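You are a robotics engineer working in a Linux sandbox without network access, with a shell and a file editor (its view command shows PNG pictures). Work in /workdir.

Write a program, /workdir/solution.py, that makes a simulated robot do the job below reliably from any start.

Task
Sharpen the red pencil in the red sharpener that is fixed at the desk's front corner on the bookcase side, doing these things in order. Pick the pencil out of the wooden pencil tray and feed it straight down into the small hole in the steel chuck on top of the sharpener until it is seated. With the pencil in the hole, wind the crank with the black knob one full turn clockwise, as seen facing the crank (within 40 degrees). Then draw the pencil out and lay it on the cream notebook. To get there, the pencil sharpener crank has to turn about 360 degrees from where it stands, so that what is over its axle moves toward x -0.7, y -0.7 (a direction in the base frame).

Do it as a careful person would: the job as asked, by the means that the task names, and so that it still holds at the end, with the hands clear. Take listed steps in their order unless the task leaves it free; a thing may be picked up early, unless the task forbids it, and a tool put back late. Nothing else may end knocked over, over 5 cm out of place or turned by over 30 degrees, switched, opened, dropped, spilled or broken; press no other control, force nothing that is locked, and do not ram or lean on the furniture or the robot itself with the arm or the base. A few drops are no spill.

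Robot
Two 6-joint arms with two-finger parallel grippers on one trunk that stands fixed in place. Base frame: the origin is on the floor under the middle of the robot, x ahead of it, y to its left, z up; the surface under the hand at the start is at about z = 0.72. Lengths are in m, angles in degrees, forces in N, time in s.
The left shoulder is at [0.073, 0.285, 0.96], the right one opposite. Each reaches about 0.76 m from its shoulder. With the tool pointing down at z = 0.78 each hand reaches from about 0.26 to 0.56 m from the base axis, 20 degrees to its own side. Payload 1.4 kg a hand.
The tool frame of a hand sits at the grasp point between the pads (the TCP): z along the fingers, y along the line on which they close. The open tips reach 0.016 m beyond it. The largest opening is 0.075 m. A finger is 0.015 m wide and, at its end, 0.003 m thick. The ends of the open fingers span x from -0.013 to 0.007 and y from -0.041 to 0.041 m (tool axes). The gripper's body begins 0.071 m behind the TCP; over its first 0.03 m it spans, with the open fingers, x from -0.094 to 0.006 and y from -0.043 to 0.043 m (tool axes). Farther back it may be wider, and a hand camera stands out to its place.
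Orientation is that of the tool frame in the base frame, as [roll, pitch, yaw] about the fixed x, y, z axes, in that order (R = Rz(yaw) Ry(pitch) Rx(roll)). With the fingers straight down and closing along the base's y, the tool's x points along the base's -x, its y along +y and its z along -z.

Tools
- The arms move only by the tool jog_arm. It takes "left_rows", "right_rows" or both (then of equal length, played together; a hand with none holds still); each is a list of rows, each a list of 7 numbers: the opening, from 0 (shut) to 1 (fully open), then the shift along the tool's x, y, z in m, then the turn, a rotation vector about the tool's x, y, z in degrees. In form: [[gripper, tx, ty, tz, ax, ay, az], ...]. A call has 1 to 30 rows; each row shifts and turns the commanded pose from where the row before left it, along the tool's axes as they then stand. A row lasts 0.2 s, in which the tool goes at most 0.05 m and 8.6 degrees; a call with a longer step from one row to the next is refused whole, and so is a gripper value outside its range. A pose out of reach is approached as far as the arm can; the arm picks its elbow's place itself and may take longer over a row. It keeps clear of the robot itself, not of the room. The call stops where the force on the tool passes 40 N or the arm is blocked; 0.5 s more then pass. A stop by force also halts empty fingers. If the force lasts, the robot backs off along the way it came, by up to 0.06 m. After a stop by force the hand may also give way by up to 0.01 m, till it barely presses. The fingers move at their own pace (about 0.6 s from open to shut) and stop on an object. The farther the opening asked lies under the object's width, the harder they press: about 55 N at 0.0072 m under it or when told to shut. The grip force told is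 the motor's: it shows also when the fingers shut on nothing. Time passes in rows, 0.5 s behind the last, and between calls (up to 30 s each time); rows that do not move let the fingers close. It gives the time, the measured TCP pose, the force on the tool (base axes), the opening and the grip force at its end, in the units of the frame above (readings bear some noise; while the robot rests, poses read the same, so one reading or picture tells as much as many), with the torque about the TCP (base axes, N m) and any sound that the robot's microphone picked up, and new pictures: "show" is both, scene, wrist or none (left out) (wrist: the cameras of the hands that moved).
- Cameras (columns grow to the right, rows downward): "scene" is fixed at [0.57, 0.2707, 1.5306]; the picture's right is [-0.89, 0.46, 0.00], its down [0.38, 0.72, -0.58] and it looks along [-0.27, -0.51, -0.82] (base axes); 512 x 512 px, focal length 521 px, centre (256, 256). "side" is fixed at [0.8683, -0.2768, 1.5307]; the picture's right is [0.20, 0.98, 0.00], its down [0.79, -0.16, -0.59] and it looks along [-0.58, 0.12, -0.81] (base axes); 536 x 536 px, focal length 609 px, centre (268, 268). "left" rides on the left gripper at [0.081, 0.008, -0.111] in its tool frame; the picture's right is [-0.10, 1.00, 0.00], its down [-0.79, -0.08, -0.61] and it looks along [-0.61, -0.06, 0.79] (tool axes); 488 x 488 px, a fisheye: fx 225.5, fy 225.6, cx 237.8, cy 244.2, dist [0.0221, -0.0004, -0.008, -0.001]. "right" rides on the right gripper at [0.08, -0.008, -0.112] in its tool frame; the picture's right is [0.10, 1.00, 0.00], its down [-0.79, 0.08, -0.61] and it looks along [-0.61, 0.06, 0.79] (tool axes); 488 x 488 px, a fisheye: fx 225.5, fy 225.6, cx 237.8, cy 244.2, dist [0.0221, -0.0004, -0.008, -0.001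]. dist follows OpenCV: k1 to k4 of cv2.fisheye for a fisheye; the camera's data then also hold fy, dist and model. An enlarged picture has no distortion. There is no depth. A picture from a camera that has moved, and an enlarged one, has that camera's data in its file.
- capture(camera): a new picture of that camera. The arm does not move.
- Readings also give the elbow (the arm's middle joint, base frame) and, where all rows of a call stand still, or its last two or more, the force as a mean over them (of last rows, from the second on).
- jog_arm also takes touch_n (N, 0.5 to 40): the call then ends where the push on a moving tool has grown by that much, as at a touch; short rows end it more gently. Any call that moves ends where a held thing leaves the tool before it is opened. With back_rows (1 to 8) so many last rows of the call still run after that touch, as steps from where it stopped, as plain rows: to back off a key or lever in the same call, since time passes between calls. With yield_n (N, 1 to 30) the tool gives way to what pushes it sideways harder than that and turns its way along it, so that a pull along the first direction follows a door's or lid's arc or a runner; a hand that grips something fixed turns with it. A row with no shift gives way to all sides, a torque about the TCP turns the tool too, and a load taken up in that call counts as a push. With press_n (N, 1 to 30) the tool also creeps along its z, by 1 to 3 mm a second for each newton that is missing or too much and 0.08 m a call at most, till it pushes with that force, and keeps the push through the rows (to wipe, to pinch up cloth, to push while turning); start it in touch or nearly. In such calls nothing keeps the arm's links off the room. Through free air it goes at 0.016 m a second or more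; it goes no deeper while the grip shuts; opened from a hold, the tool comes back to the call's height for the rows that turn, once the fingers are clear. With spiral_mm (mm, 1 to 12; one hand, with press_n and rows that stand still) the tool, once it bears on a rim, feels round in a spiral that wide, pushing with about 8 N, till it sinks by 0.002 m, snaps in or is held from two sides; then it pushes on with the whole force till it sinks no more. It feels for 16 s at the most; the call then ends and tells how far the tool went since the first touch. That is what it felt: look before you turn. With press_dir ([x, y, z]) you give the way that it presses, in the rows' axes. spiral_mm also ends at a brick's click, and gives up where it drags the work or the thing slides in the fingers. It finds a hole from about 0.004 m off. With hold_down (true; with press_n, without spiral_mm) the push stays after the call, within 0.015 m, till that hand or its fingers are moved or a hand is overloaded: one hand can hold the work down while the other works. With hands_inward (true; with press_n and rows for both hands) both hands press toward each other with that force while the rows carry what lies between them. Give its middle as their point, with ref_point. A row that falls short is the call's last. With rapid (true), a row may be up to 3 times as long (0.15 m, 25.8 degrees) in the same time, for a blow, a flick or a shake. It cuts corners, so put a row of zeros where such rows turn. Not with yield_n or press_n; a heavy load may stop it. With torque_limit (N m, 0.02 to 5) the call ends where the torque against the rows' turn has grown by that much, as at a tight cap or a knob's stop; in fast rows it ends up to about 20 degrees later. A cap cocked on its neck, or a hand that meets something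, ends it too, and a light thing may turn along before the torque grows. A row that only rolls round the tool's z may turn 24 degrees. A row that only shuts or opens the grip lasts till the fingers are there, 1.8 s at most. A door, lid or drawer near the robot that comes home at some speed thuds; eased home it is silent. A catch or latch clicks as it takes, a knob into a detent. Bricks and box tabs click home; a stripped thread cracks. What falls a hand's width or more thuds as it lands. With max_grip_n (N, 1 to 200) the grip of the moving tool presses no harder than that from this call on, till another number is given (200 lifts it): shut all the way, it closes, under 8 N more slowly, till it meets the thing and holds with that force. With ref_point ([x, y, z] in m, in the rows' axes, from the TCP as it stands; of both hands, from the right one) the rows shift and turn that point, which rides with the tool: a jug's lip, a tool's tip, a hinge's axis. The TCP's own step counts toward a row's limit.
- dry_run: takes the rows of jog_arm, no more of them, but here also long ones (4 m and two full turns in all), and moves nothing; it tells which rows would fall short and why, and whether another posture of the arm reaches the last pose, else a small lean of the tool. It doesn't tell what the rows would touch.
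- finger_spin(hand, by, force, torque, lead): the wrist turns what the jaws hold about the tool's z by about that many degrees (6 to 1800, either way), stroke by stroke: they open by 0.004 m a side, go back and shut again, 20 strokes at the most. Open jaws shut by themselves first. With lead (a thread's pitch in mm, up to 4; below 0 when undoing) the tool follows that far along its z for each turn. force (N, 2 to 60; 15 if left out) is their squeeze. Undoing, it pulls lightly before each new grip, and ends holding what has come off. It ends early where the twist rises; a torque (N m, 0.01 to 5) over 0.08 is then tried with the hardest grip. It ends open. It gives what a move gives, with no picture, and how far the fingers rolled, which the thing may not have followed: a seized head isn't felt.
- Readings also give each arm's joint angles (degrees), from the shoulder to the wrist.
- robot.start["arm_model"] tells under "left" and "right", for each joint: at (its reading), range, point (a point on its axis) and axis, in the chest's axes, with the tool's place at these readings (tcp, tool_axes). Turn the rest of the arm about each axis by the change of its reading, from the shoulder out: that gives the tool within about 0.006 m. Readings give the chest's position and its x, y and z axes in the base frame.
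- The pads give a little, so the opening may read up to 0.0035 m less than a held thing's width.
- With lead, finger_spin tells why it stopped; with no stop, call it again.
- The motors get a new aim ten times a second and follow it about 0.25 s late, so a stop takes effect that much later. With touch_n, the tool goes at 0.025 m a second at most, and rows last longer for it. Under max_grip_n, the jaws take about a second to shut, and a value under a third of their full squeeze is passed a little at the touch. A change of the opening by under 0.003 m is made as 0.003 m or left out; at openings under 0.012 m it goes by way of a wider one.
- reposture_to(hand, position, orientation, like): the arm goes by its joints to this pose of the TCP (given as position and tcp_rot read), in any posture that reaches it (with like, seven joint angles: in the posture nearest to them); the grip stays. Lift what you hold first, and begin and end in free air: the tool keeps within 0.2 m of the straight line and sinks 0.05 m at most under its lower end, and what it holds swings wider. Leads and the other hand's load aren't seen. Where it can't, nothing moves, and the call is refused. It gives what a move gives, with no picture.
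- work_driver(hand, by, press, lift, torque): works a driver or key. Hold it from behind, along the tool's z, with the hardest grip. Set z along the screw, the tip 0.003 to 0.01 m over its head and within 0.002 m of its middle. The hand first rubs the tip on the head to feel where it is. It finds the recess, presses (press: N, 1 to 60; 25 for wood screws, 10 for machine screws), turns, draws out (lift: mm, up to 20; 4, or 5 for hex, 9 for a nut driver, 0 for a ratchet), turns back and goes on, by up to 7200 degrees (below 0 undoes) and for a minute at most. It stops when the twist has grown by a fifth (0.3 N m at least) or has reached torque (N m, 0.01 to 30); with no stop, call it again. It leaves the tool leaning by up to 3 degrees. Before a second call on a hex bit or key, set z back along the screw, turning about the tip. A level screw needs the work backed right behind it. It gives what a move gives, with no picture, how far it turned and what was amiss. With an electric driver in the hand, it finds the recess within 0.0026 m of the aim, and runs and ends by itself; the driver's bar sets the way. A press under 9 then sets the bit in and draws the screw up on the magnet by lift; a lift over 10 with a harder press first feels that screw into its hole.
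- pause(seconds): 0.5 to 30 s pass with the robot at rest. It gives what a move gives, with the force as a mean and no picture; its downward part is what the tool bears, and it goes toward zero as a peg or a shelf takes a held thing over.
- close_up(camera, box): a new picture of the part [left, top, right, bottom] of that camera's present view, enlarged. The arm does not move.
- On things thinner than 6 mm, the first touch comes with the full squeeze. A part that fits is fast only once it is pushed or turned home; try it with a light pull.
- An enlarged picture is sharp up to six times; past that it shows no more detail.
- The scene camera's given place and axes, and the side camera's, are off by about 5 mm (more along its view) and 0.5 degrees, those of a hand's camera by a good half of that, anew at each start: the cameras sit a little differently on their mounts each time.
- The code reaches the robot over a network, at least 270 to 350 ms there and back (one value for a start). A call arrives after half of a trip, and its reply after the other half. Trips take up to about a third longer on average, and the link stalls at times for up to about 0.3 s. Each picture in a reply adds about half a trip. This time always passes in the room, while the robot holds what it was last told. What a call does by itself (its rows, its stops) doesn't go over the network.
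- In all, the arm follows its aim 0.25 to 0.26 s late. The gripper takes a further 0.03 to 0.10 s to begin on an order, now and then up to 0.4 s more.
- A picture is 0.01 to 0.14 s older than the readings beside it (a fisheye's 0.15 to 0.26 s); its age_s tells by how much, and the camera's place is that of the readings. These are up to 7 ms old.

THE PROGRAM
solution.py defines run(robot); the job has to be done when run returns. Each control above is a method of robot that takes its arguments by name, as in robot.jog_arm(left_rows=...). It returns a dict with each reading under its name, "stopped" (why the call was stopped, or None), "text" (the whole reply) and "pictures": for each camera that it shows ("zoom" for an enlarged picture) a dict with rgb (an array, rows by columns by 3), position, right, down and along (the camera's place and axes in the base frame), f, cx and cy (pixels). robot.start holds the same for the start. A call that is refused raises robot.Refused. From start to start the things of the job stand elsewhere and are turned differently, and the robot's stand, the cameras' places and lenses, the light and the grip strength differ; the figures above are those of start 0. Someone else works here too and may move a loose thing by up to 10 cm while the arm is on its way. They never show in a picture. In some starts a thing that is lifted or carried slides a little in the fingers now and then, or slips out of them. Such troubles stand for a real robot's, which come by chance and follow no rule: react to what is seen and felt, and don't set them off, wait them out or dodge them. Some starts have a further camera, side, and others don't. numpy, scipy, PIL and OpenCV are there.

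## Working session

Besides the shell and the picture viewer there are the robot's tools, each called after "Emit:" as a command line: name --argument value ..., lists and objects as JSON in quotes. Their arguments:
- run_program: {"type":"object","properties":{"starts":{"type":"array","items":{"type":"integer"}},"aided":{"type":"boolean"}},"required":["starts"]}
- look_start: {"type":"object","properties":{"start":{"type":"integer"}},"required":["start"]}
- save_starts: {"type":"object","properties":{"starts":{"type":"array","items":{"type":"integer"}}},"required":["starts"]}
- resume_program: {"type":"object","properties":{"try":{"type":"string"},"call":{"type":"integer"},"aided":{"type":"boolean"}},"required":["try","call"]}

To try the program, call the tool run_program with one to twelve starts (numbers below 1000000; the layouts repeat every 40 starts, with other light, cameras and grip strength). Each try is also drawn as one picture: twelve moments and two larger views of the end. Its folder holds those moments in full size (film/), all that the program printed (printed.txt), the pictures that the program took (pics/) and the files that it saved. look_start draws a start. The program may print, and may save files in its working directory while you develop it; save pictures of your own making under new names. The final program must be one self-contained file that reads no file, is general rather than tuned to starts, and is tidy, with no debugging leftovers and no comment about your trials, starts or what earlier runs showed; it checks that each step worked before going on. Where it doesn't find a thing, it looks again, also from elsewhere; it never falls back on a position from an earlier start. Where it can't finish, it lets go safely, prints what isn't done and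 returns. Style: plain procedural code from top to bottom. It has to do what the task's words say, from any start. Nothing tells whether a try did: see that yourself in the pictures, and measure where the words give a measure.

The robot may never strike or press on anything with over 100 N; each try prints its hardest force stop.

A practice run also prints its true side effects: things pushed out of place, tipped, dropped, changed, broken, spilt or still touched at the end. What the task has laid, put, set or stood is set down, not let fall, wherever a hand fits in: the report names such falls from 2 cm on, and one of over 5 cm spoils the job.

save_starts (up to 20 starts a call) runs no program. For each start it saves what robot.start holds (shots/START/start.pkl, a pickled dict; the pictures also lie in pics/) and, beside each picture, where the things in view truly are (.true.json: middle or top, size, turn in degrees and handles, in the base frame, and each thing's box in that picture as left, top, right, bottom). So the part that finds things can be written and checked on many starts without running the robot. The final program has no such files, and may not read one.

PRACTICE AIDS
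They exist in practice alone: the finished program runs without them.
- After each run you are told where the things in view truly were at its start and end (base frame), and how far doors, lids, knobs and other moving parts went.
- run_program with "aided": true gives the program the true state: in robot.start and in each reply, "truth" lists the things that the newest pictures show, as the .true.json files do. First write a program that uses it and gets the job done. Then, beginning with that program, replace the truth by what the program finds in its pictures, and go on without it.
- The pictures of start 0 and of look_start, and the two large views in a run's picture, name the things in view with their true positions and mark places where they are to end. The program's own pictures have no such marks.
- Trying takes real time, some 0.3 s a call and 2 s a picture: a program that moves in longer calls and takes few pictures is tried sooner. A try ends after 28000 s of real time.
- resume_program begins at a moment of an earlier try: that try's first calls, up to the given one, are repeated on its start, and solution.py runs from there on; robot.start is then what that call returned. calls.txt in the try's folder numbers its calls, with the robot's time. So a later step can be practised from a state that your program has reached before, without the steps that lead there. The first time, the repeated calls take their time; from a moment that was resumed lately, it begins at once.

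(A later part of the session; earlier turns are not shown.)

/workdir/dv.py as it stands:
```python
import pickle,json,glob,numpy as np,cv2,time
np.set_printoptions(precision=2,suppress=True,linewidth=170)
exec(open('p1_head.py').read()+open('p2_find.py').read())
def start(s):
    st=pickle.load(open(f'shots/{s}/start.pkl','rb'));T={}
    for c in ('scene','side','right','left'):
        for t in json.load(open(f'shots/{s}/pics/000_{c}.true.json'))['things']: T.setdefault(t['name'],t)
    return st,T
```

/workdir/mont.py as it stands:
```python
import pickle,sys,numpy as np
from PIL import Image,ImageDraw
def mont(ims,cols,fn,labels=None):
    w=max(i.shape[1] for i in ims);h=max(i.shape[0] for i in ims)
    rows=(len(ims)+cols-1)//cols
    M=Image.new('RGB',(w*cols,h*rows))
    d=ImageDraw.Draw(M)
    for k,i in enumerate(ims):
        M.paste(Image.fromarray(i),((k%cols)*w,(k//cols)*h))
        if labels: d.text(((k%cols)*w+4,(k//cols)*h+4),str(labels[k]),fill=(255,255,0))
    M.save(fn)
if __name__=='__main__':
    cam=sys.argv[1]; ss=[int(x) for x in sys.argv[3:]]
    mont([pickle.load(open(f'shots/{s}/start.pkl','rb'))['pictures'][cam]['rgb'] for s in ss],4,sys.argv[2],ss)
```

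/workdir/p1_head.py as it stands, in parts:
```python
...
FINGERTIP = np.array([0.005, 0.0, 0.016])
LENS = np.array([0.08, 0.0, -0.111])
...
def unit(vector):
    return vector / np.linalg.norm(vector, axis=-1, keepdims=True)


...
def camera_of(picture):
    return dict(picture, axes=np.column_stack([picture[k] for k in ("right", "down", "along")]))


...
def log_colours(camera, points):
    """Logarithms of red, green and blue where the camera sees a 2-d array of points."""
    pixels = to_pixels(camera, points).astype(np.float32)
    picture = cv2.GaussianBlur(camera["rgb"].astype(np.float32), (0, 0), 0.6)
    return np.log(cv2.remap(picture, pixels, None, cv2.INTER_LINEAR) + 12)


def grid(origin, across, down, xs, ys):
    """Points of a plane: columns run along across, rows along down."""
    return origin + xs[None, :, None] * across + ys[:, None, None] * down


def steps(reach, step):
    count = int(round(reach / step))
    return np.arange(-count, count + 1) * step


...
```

View /workdir/v/a.png

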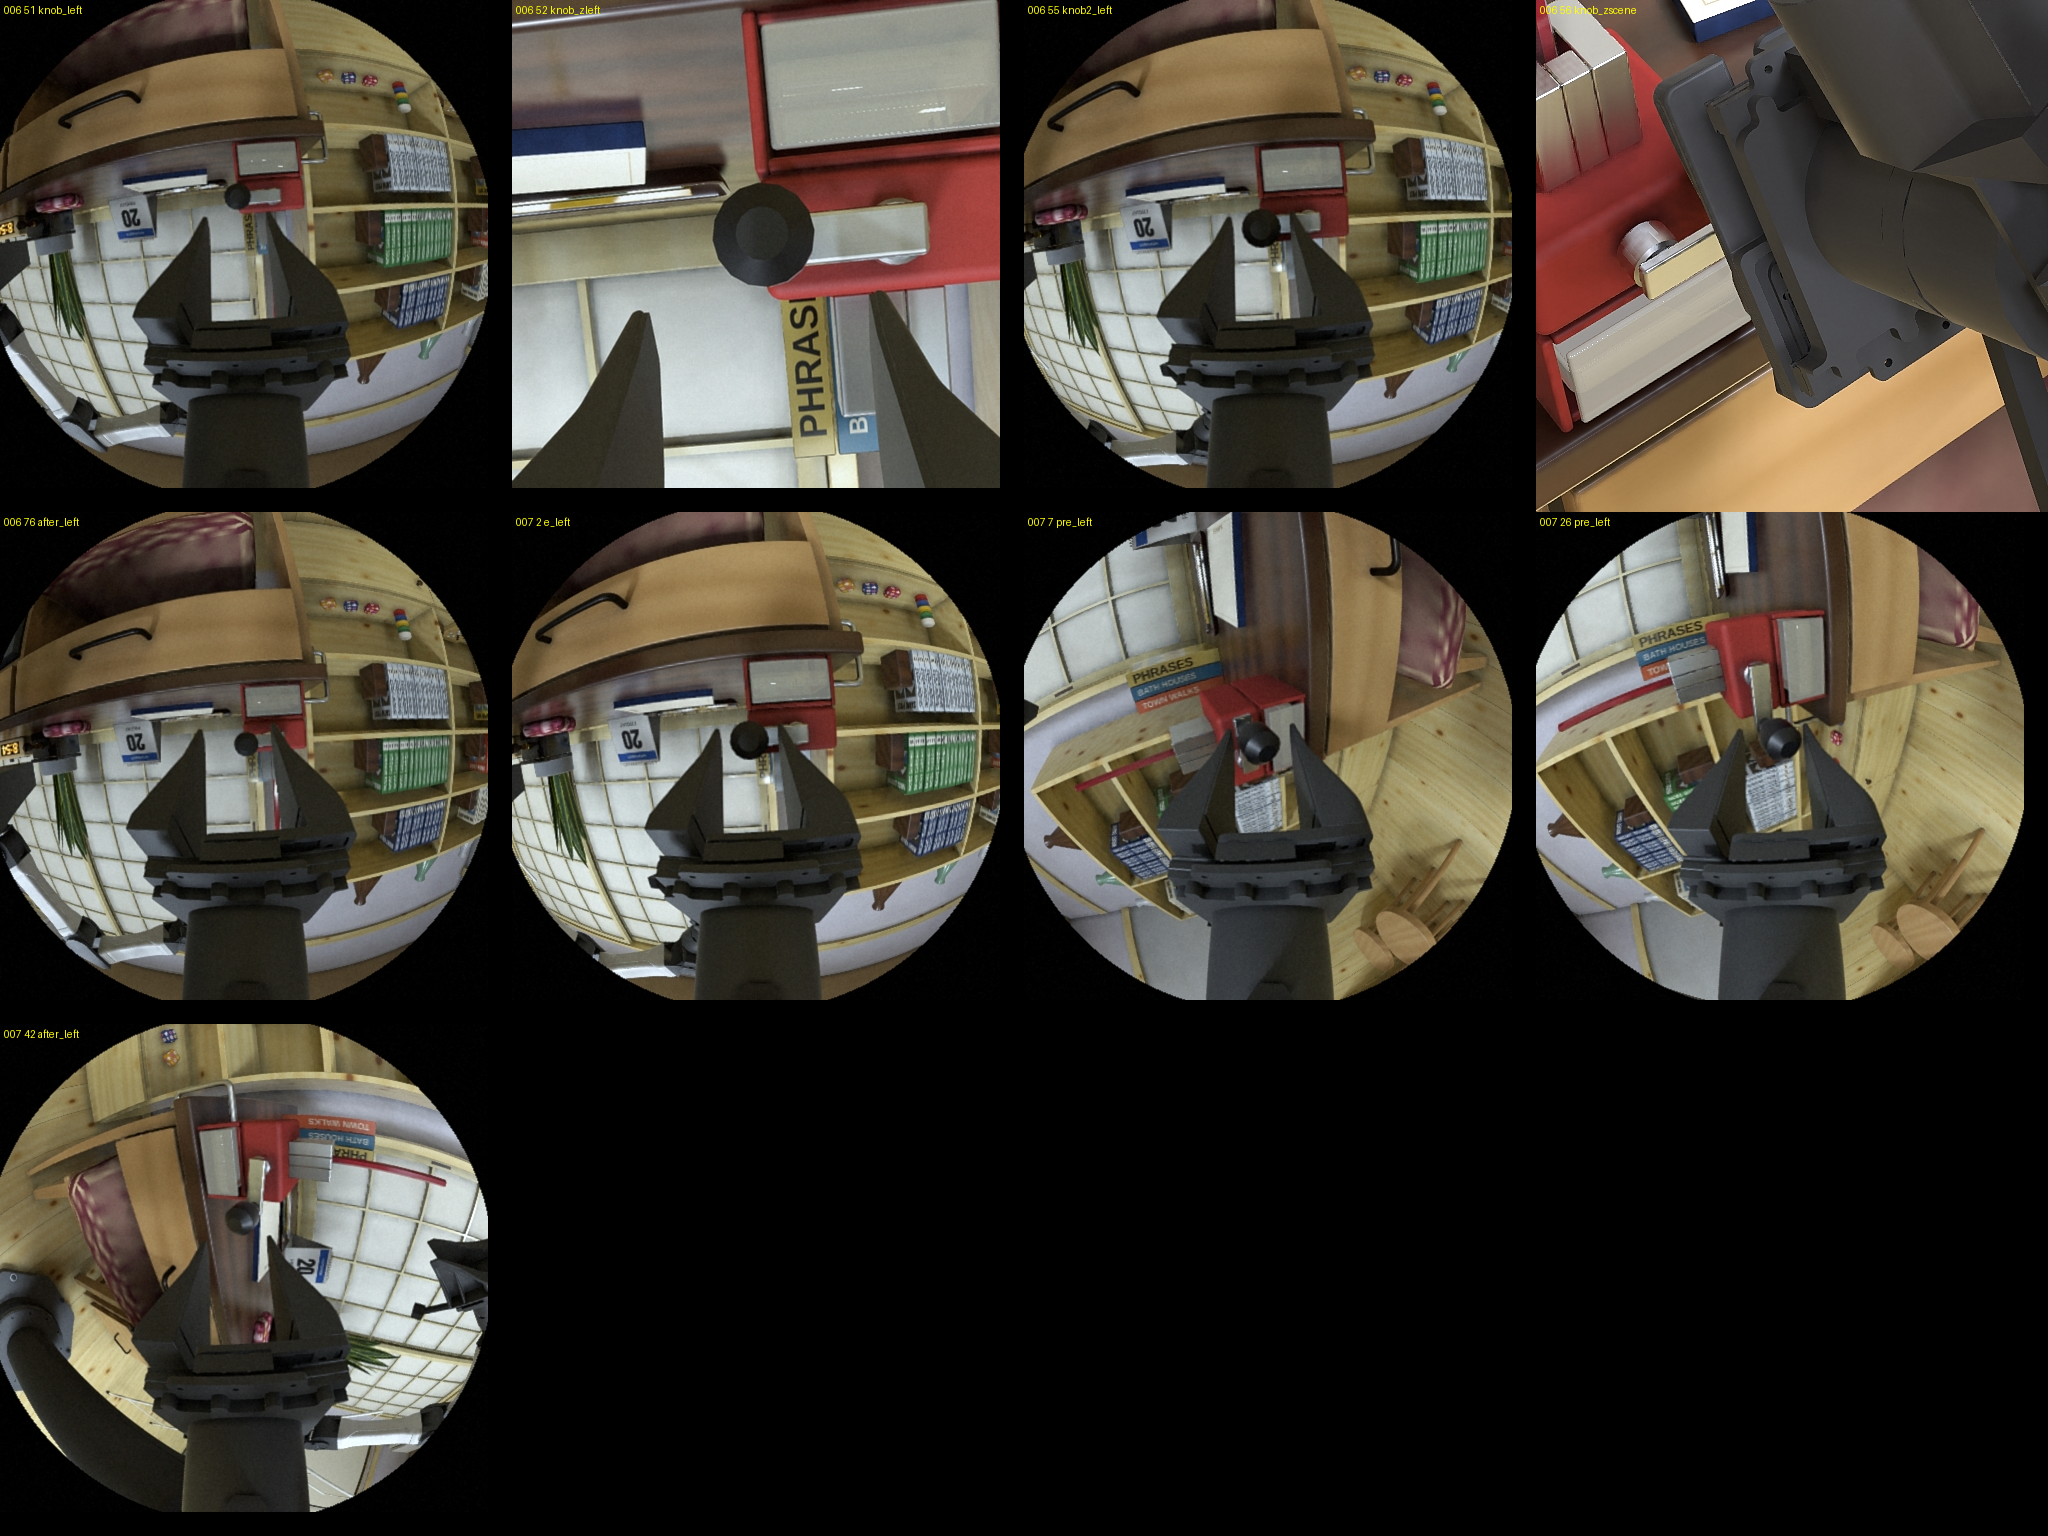

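View /workdir/v/b.png

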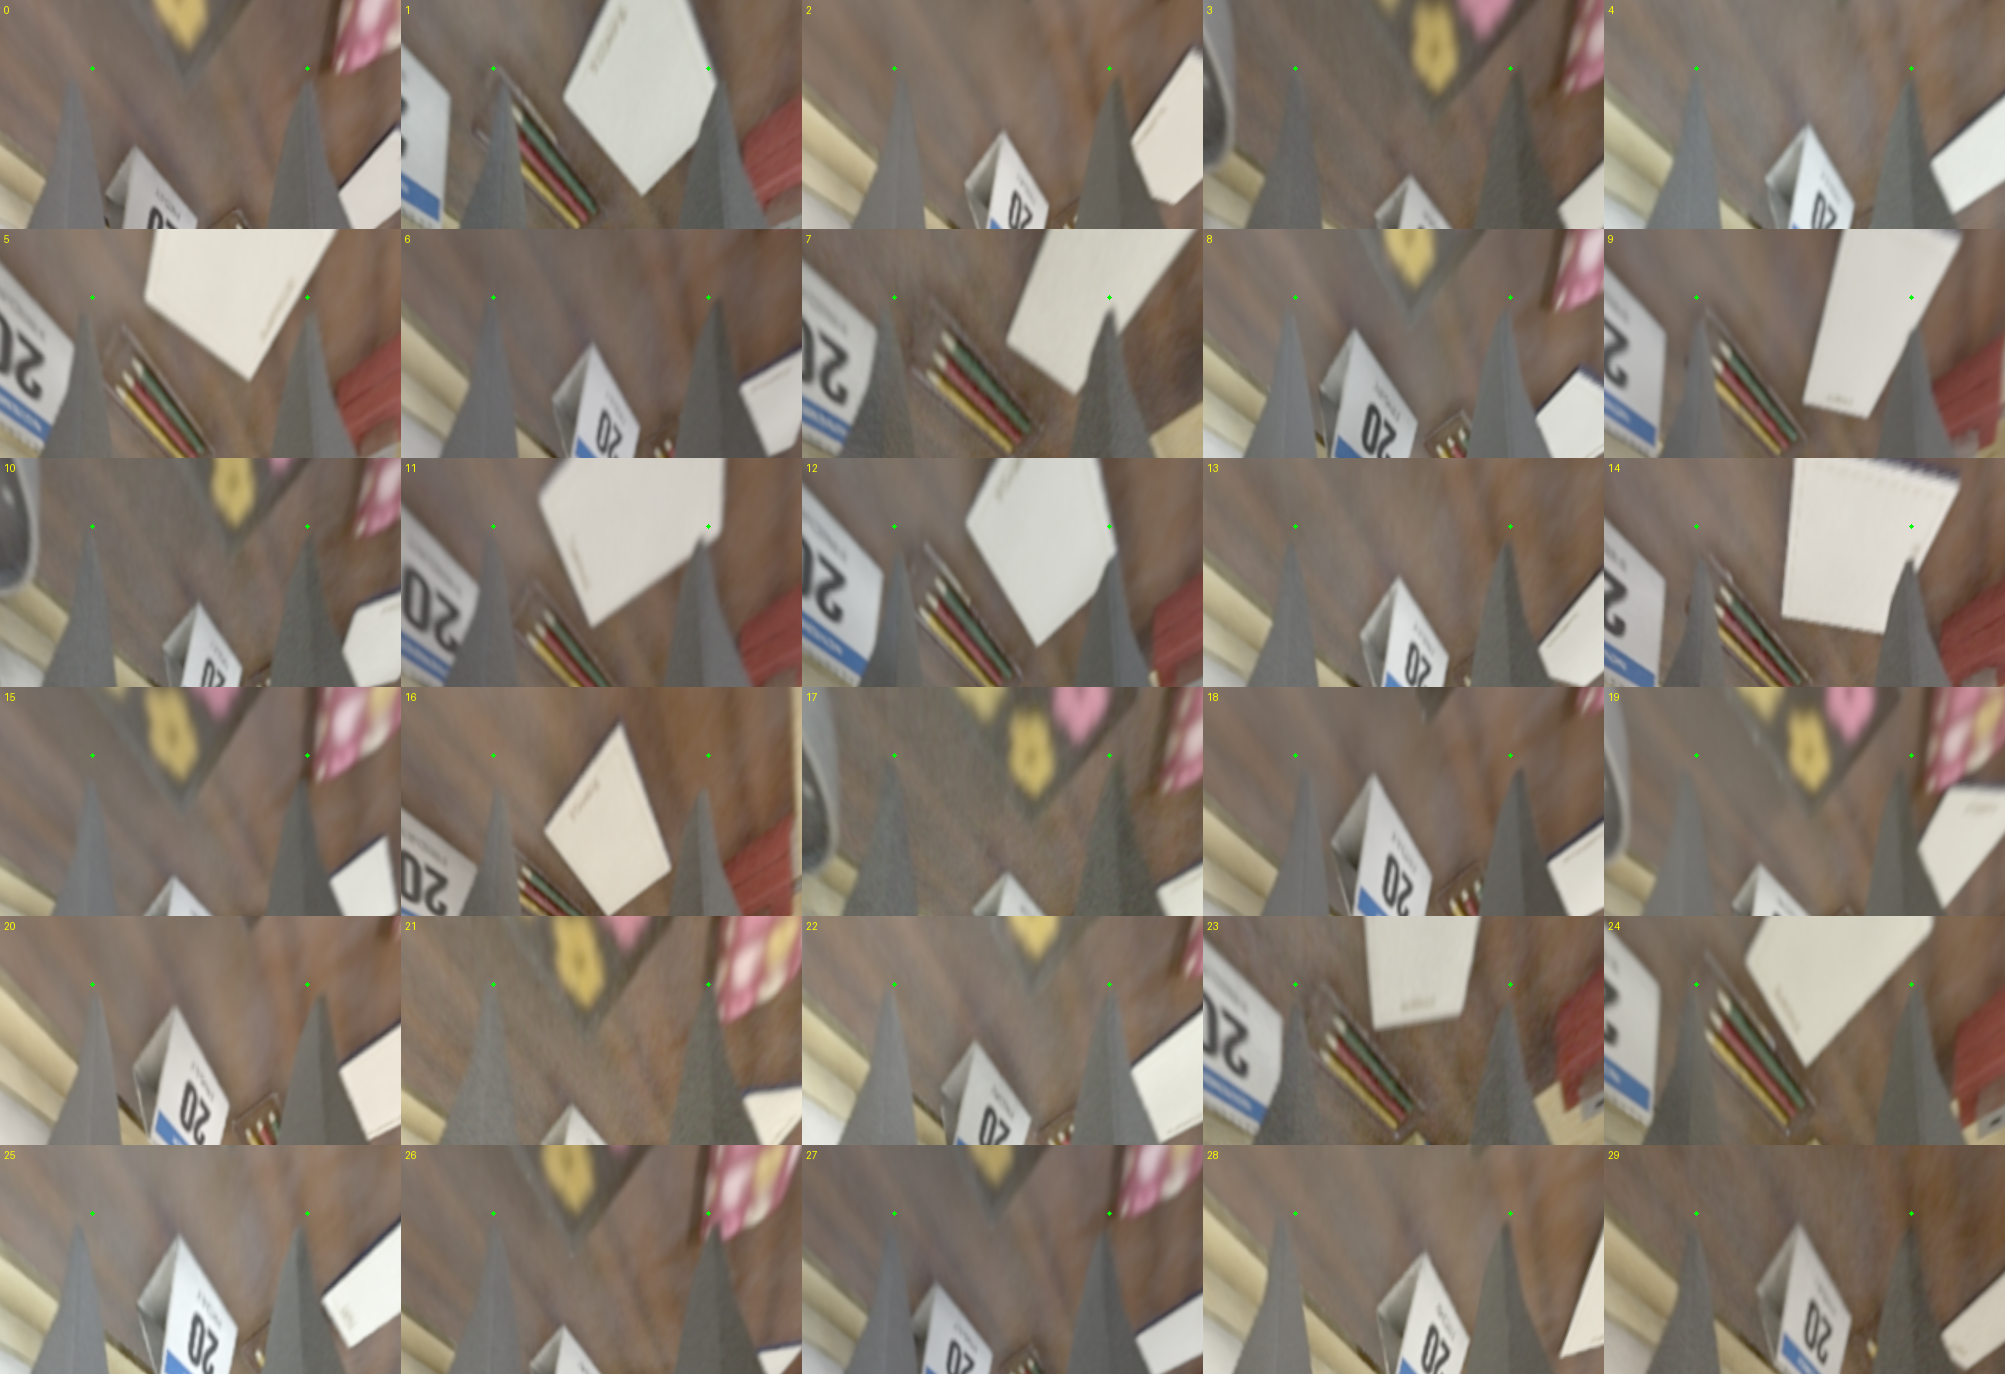

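```bash
cd /workdir && cat > t6.py <<'E'
from dv import *
import mont
step=0.0004
D=unit(np.cross([0,1,0],FINGERTIP-LENS))*-1
print(D)
for side in ('right','left'):
    acc=[]
    for s in range(30):
        st,T=start(s)
        cam=camera_of(st['pictures'][side]);p=np.array(st[side+'_position']);R=Rotation.from_euler('xyz',st[side+'_tcp_rot'],degrees=True).as_matrix()
        G=grid(p+R@FINGERTIP,R[:,1],R@D,steps(0.09,step),steps(0.05,step))
        acc.append(log_colours(cam,G))
        if s<3: print(side,R.T@(cam['position']-p))
    im=np.exp(np.percentile(acc,50,axis=0))-12;im=(255*(np.clip(im,0,255)/255)**0.5).astype(np.uint8)
    im=cv2.resize(im,None,fx=3,fy=3)
    for y in np.arange(-0.08,0.081,0.01):
        for z in np.arange(-0.04,0.041,0.01): cv2.circle(im,(int(3*(225.5+y/step)),int(3*(125.5+z/step))),2,(0,255,0) if abs(z)>1e-6 and abs(y)>1e-6 else (255,0,0),-1)
    cv2.imwrite(f'v/{side}.png',im[...,::-1])
cv2.imwrite('v/a.png',np.vstack([cv2.imread('v/right.png'),cv2.imread('v/left.png')]))
E
python3 t6.py
```

```text
[-0.86  0.   -0.51]
right [ 0.08 -0.01 -0.11]
right [ 0.08 -0.01 -0.11]
right [ 0.08 -0.01 -0.11]
left [ 0.08  0.01 -0.11]
left [ 0.08  0.01 -0.11]
left [ 0.08  0.01 -0.11]
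```

View /workdir/v/a.png

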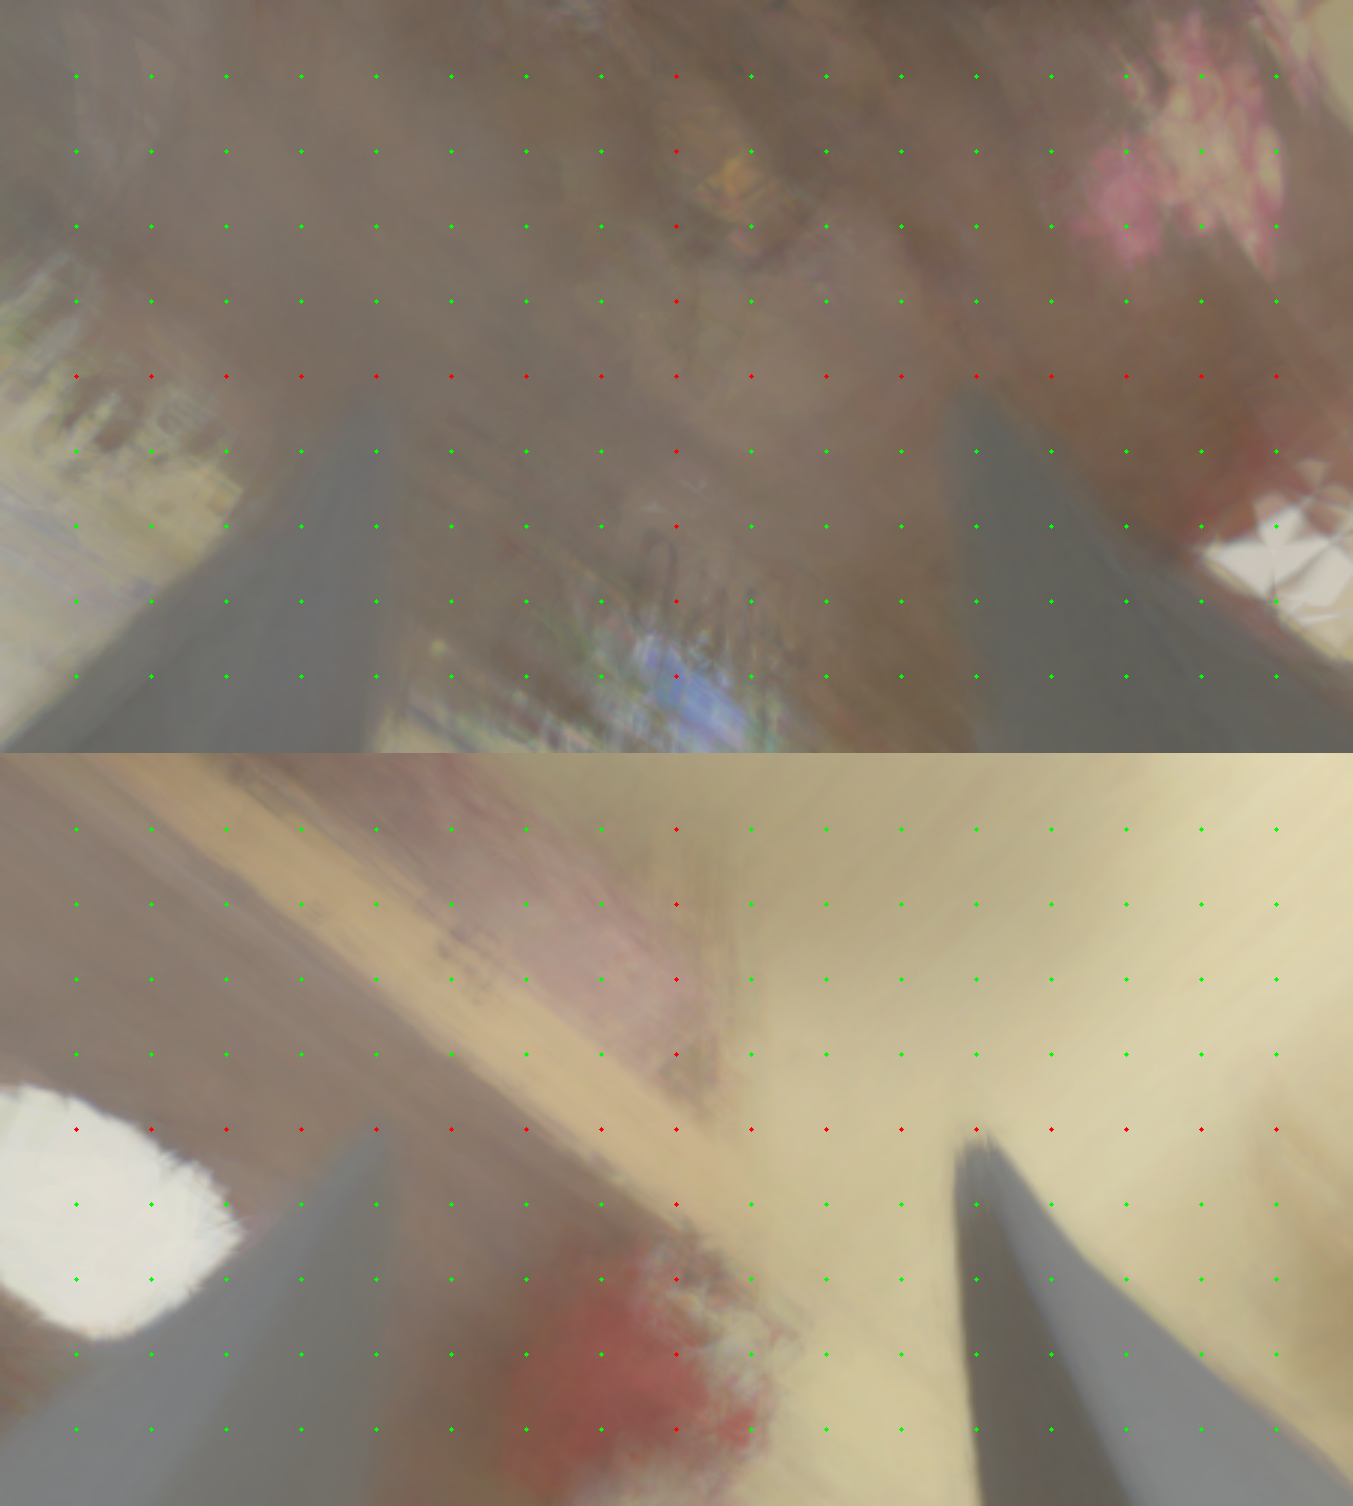

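```bash
cd /workdir && cat > p2a.py <<'E'

FINGER_OUTLINE = 0.001 * np.array([[40, 50], [38, 25], [37.2, 12], [37.2, 3], [39.5, 1], [42, 2], [48, 10],
                                   [55, 18], [68, 29], [94, 50]])

def mount_error(camera, tcp, tool):
    """How far a hand camera sits from its given place, in tool axes, judged by the open fingers."""
    step, across = 0.0004, tool[:, 1]
    lens = tool.T @ (camera["position"] - tcp)
    down = tool @ unit(np.cross(FINGERTIP - lens, [0.0, 1.0, 0.0]))
    true, seen = [], []
    for sign in (-1, 1):
        middle = np.array([sign * 0.05, 0.016])
        mask = np.zeros((161, 161), np.uint8)
        corners = (FINGER_OUTLINE * [sign, 1] - middle) / step + 80
        cv2.fillPoly(mask, [np.int32(corners * 16)], 255, cv2.LINE_AA, 4)
        mask = mask.astype(np.float32) / 255
        kernel = (cv2.GaussianBlur(mask, (0, 0), 4) - mask)[25:-25, 15:-15]
        true.append(tcp + tool @ FINGERTIP + middle[0] * across + middle[1] * down)
        offsets = steps(0.04, step)
        colours = log_colours(camera, grid(true[-1], across, down, offsets, offsets))
        scores = cv2.matchTemplate(colours[..., 0] * 2 - colours[..., 2], kernel, cv2.TM_CCORR)
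        row, column = np.array(np.unravel_index(scores.argmax(), scores.shape)) - np.array(scores.shape) // 2
        seen.append(true[-1] + step * (column * across + row * down))
    scale = np.linalg.norm(true[1] - true[0]) / np.linalg.norm(seen[1] - seen[0])
    place = np.mean(true, axis=0) - scale * (np.mean(seen, axis=0) - camera["position"])
    return tool.T @ (place - camera["position"])
E
cat > t6.py <<'E'
from dv import *
exec(open('p2a.py').read())
import mont
step=0.0006
D=unit(np.cross([0,1,0],FINGERTIP-LENS))*-1
for side in ('right','left'):
    ims=[];M=[]
    for s in range(30):
        st,T=start(s)
        cam=camera_of(st['pictures'][side]);p=np.array(st[side+'_position']);R=Rotation.from_euler('xyz',st[side+'_tcp_rot'],degrees=True).as_matrix()
        m=mount_error(cam,p,R);M.append(m*1000);cam['position']=cam['position']+R@m
        G=grid(p+R@FINGERTIP+R@D*0.015,R[:,1],R@D,steps(0.09,step),steps(0.03,step))
        im=np.exp(log_colours(cam,G))-12;im=(255*(np.clip(im,0,255)/255)**0.5).astype(np.uint8)
        for sg in (-1,1):
            for q in (FINGER_OUTLINE*[sg,1]-[0,0.015])/step+[150,50]: cv2.circle(im,tuple(np.int32(q.round())),1,(0,255,0),-1)
        ims.append(im)
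    M=np.array(M);print(side,M.mean(0),M.std(0));print(M.T.round(1))
    mont.mont(ims,5,f'v/{side}.png',list(range(30)))
cv2.imwrite('v/a.png',np.vstack([cv2.imread('v/right.png'),cv2.imread('v/left.png')]))
E
python3 t6.py
```

```text
right [-2.13  1.99  5.4 ] [2.99 2.47 7.33]
[[-8.6 -7.2  0.1 -2.1  0.3 -3.5 -3.9 -2.4 -0.3 -5.5 -1.5  1.2 -7.   0.3 -2.5  3.   4.7 -3.5 -6.   1.2 -3.1 -2.  -2.6  1.6 -2.8 -2.5 -1.3 -5.2 -2.3 -0.6]
 [ 7.5  3.9 -2.2 -0.7  0.7  1.5 -0.2  1.8  2.8  5.2  0.7  1.5  4.1  1.7  4.8  1.4  0.2 -0.2  4.4  3.8 -1.9  0.8  0.9  1.3  0.5  4.1 -1.3  7.8  4.1  0.9]
 [15.5 20.1 -0.5  0.3 -1.1  4.8  2.   3.9  1.4 21.1  1.3 -3.4 17.2  1.7 17.7  2.6  3.6  2.1 19.1  0.   3.2 -1.   1.2  2.5  1.2  2.7  1.5 17.3  1.4  2.5]]
left [-1.69 -0.26  0.68] [2.42 2.11 2.77]
[[-2.6  2.7 -3.3 -0.6 -1.5  1.2 -1.8 -3.   1.  -1.8 -2.8 -2.2 -6.4 -1.   0.1 -4.5 -1.1 -7.   2.1 -0.3 -1.3 -0.6 -0.5  3.2 -4.7 -0.2 -3.8 -1.8 -3.4 -4.8]
 [-1.   0.8  2.2 -2.1 -0.2 -0.9 -0.3  0.4  3.5  3.4 -3.5 -2.1  0.5  0.9  1.1 -3.8 -0.2  0.5  1.6  2.9  0.2 -2.4 -4.2  2.8 -2.5  1.7 -0.8 -2.8 -1.6 -1.7]
 [-5.7  1.7 -2.3  3.8 -0.   2.3  1.1 -1.6  2.2 -1.5  0.5 -3.1  4.9  4.9  1.6  4.1  0.2 -1.8 -2.1  4.  -1.3 -0.2  0.4 -1.3  4.6 -2.7  2.6 -2.3  4.1  3.3]]
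```

View /workdir/v/a.png

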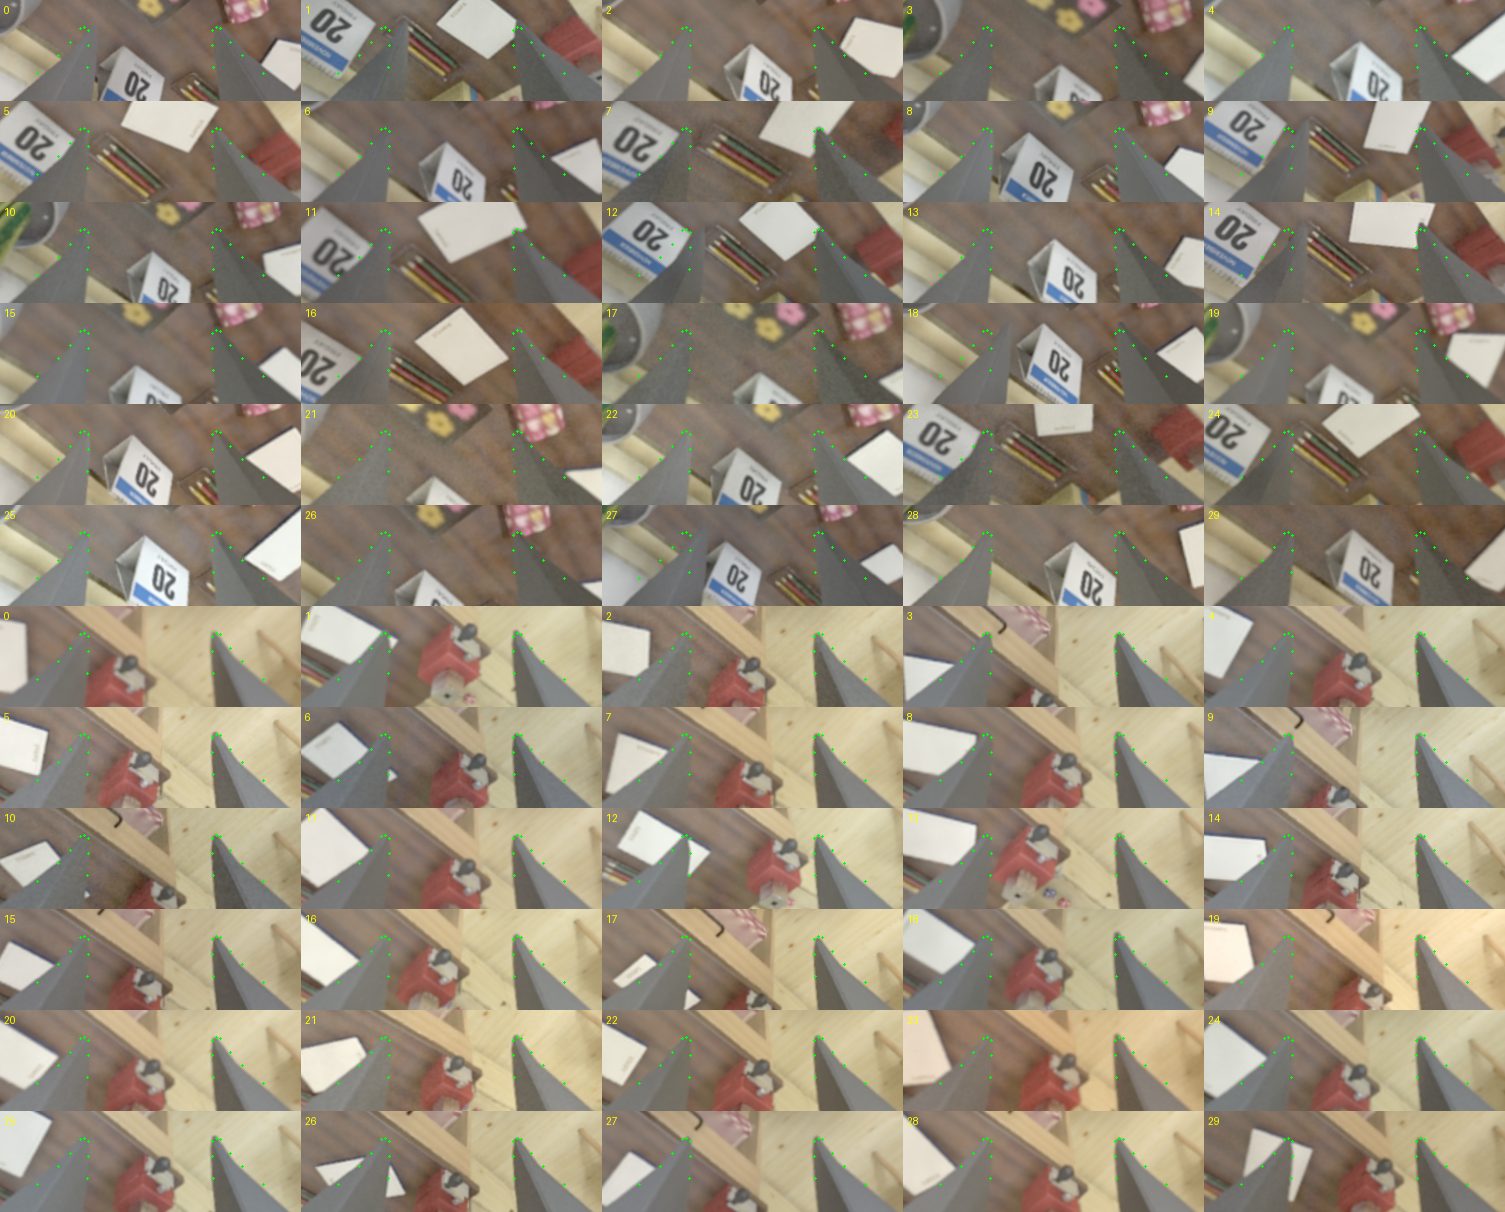

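```bash
cd /workdir && cat > p2a.py <<'E'

FINGER_OUTLINE = 0.001 * np.array([[39.3, 40], [38, 25], [37.2, 12], [37.2, 3], [39.5, 1], [42, 2], [48, 10],
                                   [55, 18], [64, 25.5]])

def mount_error(camera, tcp, tool):
    """How far a hand camera sits from its given place, in tool axes, judged by the open fingers."""
    lens = tool.T @ (camera["position"] - tcp)
    down = unit(np.cross(FINGERTIP - lens, [0.0, 1.0, 0.0]))
    outline = np.linspace(FINGER_OUTLINE[:-1], FINGER_OUTLINE[1:], 7)[1:-1]
    outward = unit(np.diff(FINGER_OUTLINE, axis=0))[:, ::-1] * [1, -1]
    planes = np.array([[[0, sign, 0], down] for sign in (-1, 1)])
    error = np.zeros(3)
    for reach, step in ((0.007, 0.001), (0.0015, 0.00025)):
        guesses = error + list(itertools.product(steps(reach, step), repeat=3))
        warmth = []
        for gap in (0.001, -0.001):
            points = (FINGERTIP + (outline + gap * outward)[:, None] @ planes).reshape(-1, 3)
            warmth.append(log_colours(camera, tcp + (points - guesses[:, None]) @ tool.T) @ [2, 0, -1])
        contrast = (warmth[0] - warmth[1]).reshape(len(guesses), len(outline), -1).mean(axis=1)
        scores = np.arcsinh(contrast / 0.05).mean(axis=1) - 2000 * (guesses ** 2).sum(axis=1)
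        error = guesses[scores.argmax()]
    return error
E
python3 t6.py
```

```text
right [-0.49 -0.04  0.13] [2.35 2.08 2.66]
[[-5.  -0.2  0.5 -1.8  0.2 -3.  -3.8 -2.5  0.8  0.2 -1.2  2.3  1.2  0.2  3.8  2.3  4.8 -3.8  1.   0.8 -3.3 -1.5 -2.3  2.5 -2.3 -2.5 -1.5  2.3 -2.5 -0.5]
 [ 3.3 -4.5 -3.3 -1.5  0.2  0.8 -1.   1.5  2.3 -1.8  0.2  1.  -1.2  1.  -1.   0.8 -0.5 -0.5 -4.   3.5 -3.3  0.2  0.5 -0.2  0.5  3.5 -2.   0.2  3.5  0.5]
 [ 6.  -1.  -3.  -2.5 -2.3  5.2  1.5  2.5 -1.8  3.8  0.5 -5.   3.5  0.2  1.8 -0.8  0.5  2.3 -2.3 -1.5  3.  -3.5  0.2 -2.5  0.5  1.5 -0.2 -4.   1.5 -0.2]]
left [-1.62  0.45 -0.15] [2.26 2.22 3.35]
[[-2.3  1.8 -2.8 -0.2 -1.5  1.2 -1.8 -2.5  1.  -1.  -2.8 -1.8 -6.2 -1.8 -0.2 -4.5 -1.2 -6.8  1.5 -0.2 -0.8 -0.2 -0.8  3.  -4.5 -0.5 -3.8 -1.2 -3.3 -4.8]
 [ 0.   1.8  3.  -1.5  0.5 -0.2  0.2  1.   4.2  4.2 -2.8 -1.2  1.   1.5  2.  -3.3  0.5  1.2  2.8  3.8  0.8 -1.8 -3.8  3.8 -2.   2.8 -0.2 -2.3 -1.2 -1.2]
 [-6.5  3.  -3.5  3.  -1.   0.2  0.5 -3.   0.  -4.   0.  -4.   8.5  4.2  1.   4.5 -0.8 -0.8 -3.5  2.5 -2.3 -2.8  0.  -2.5  4.  -4.2  2.  -4.2  3.8  1.2]]
```

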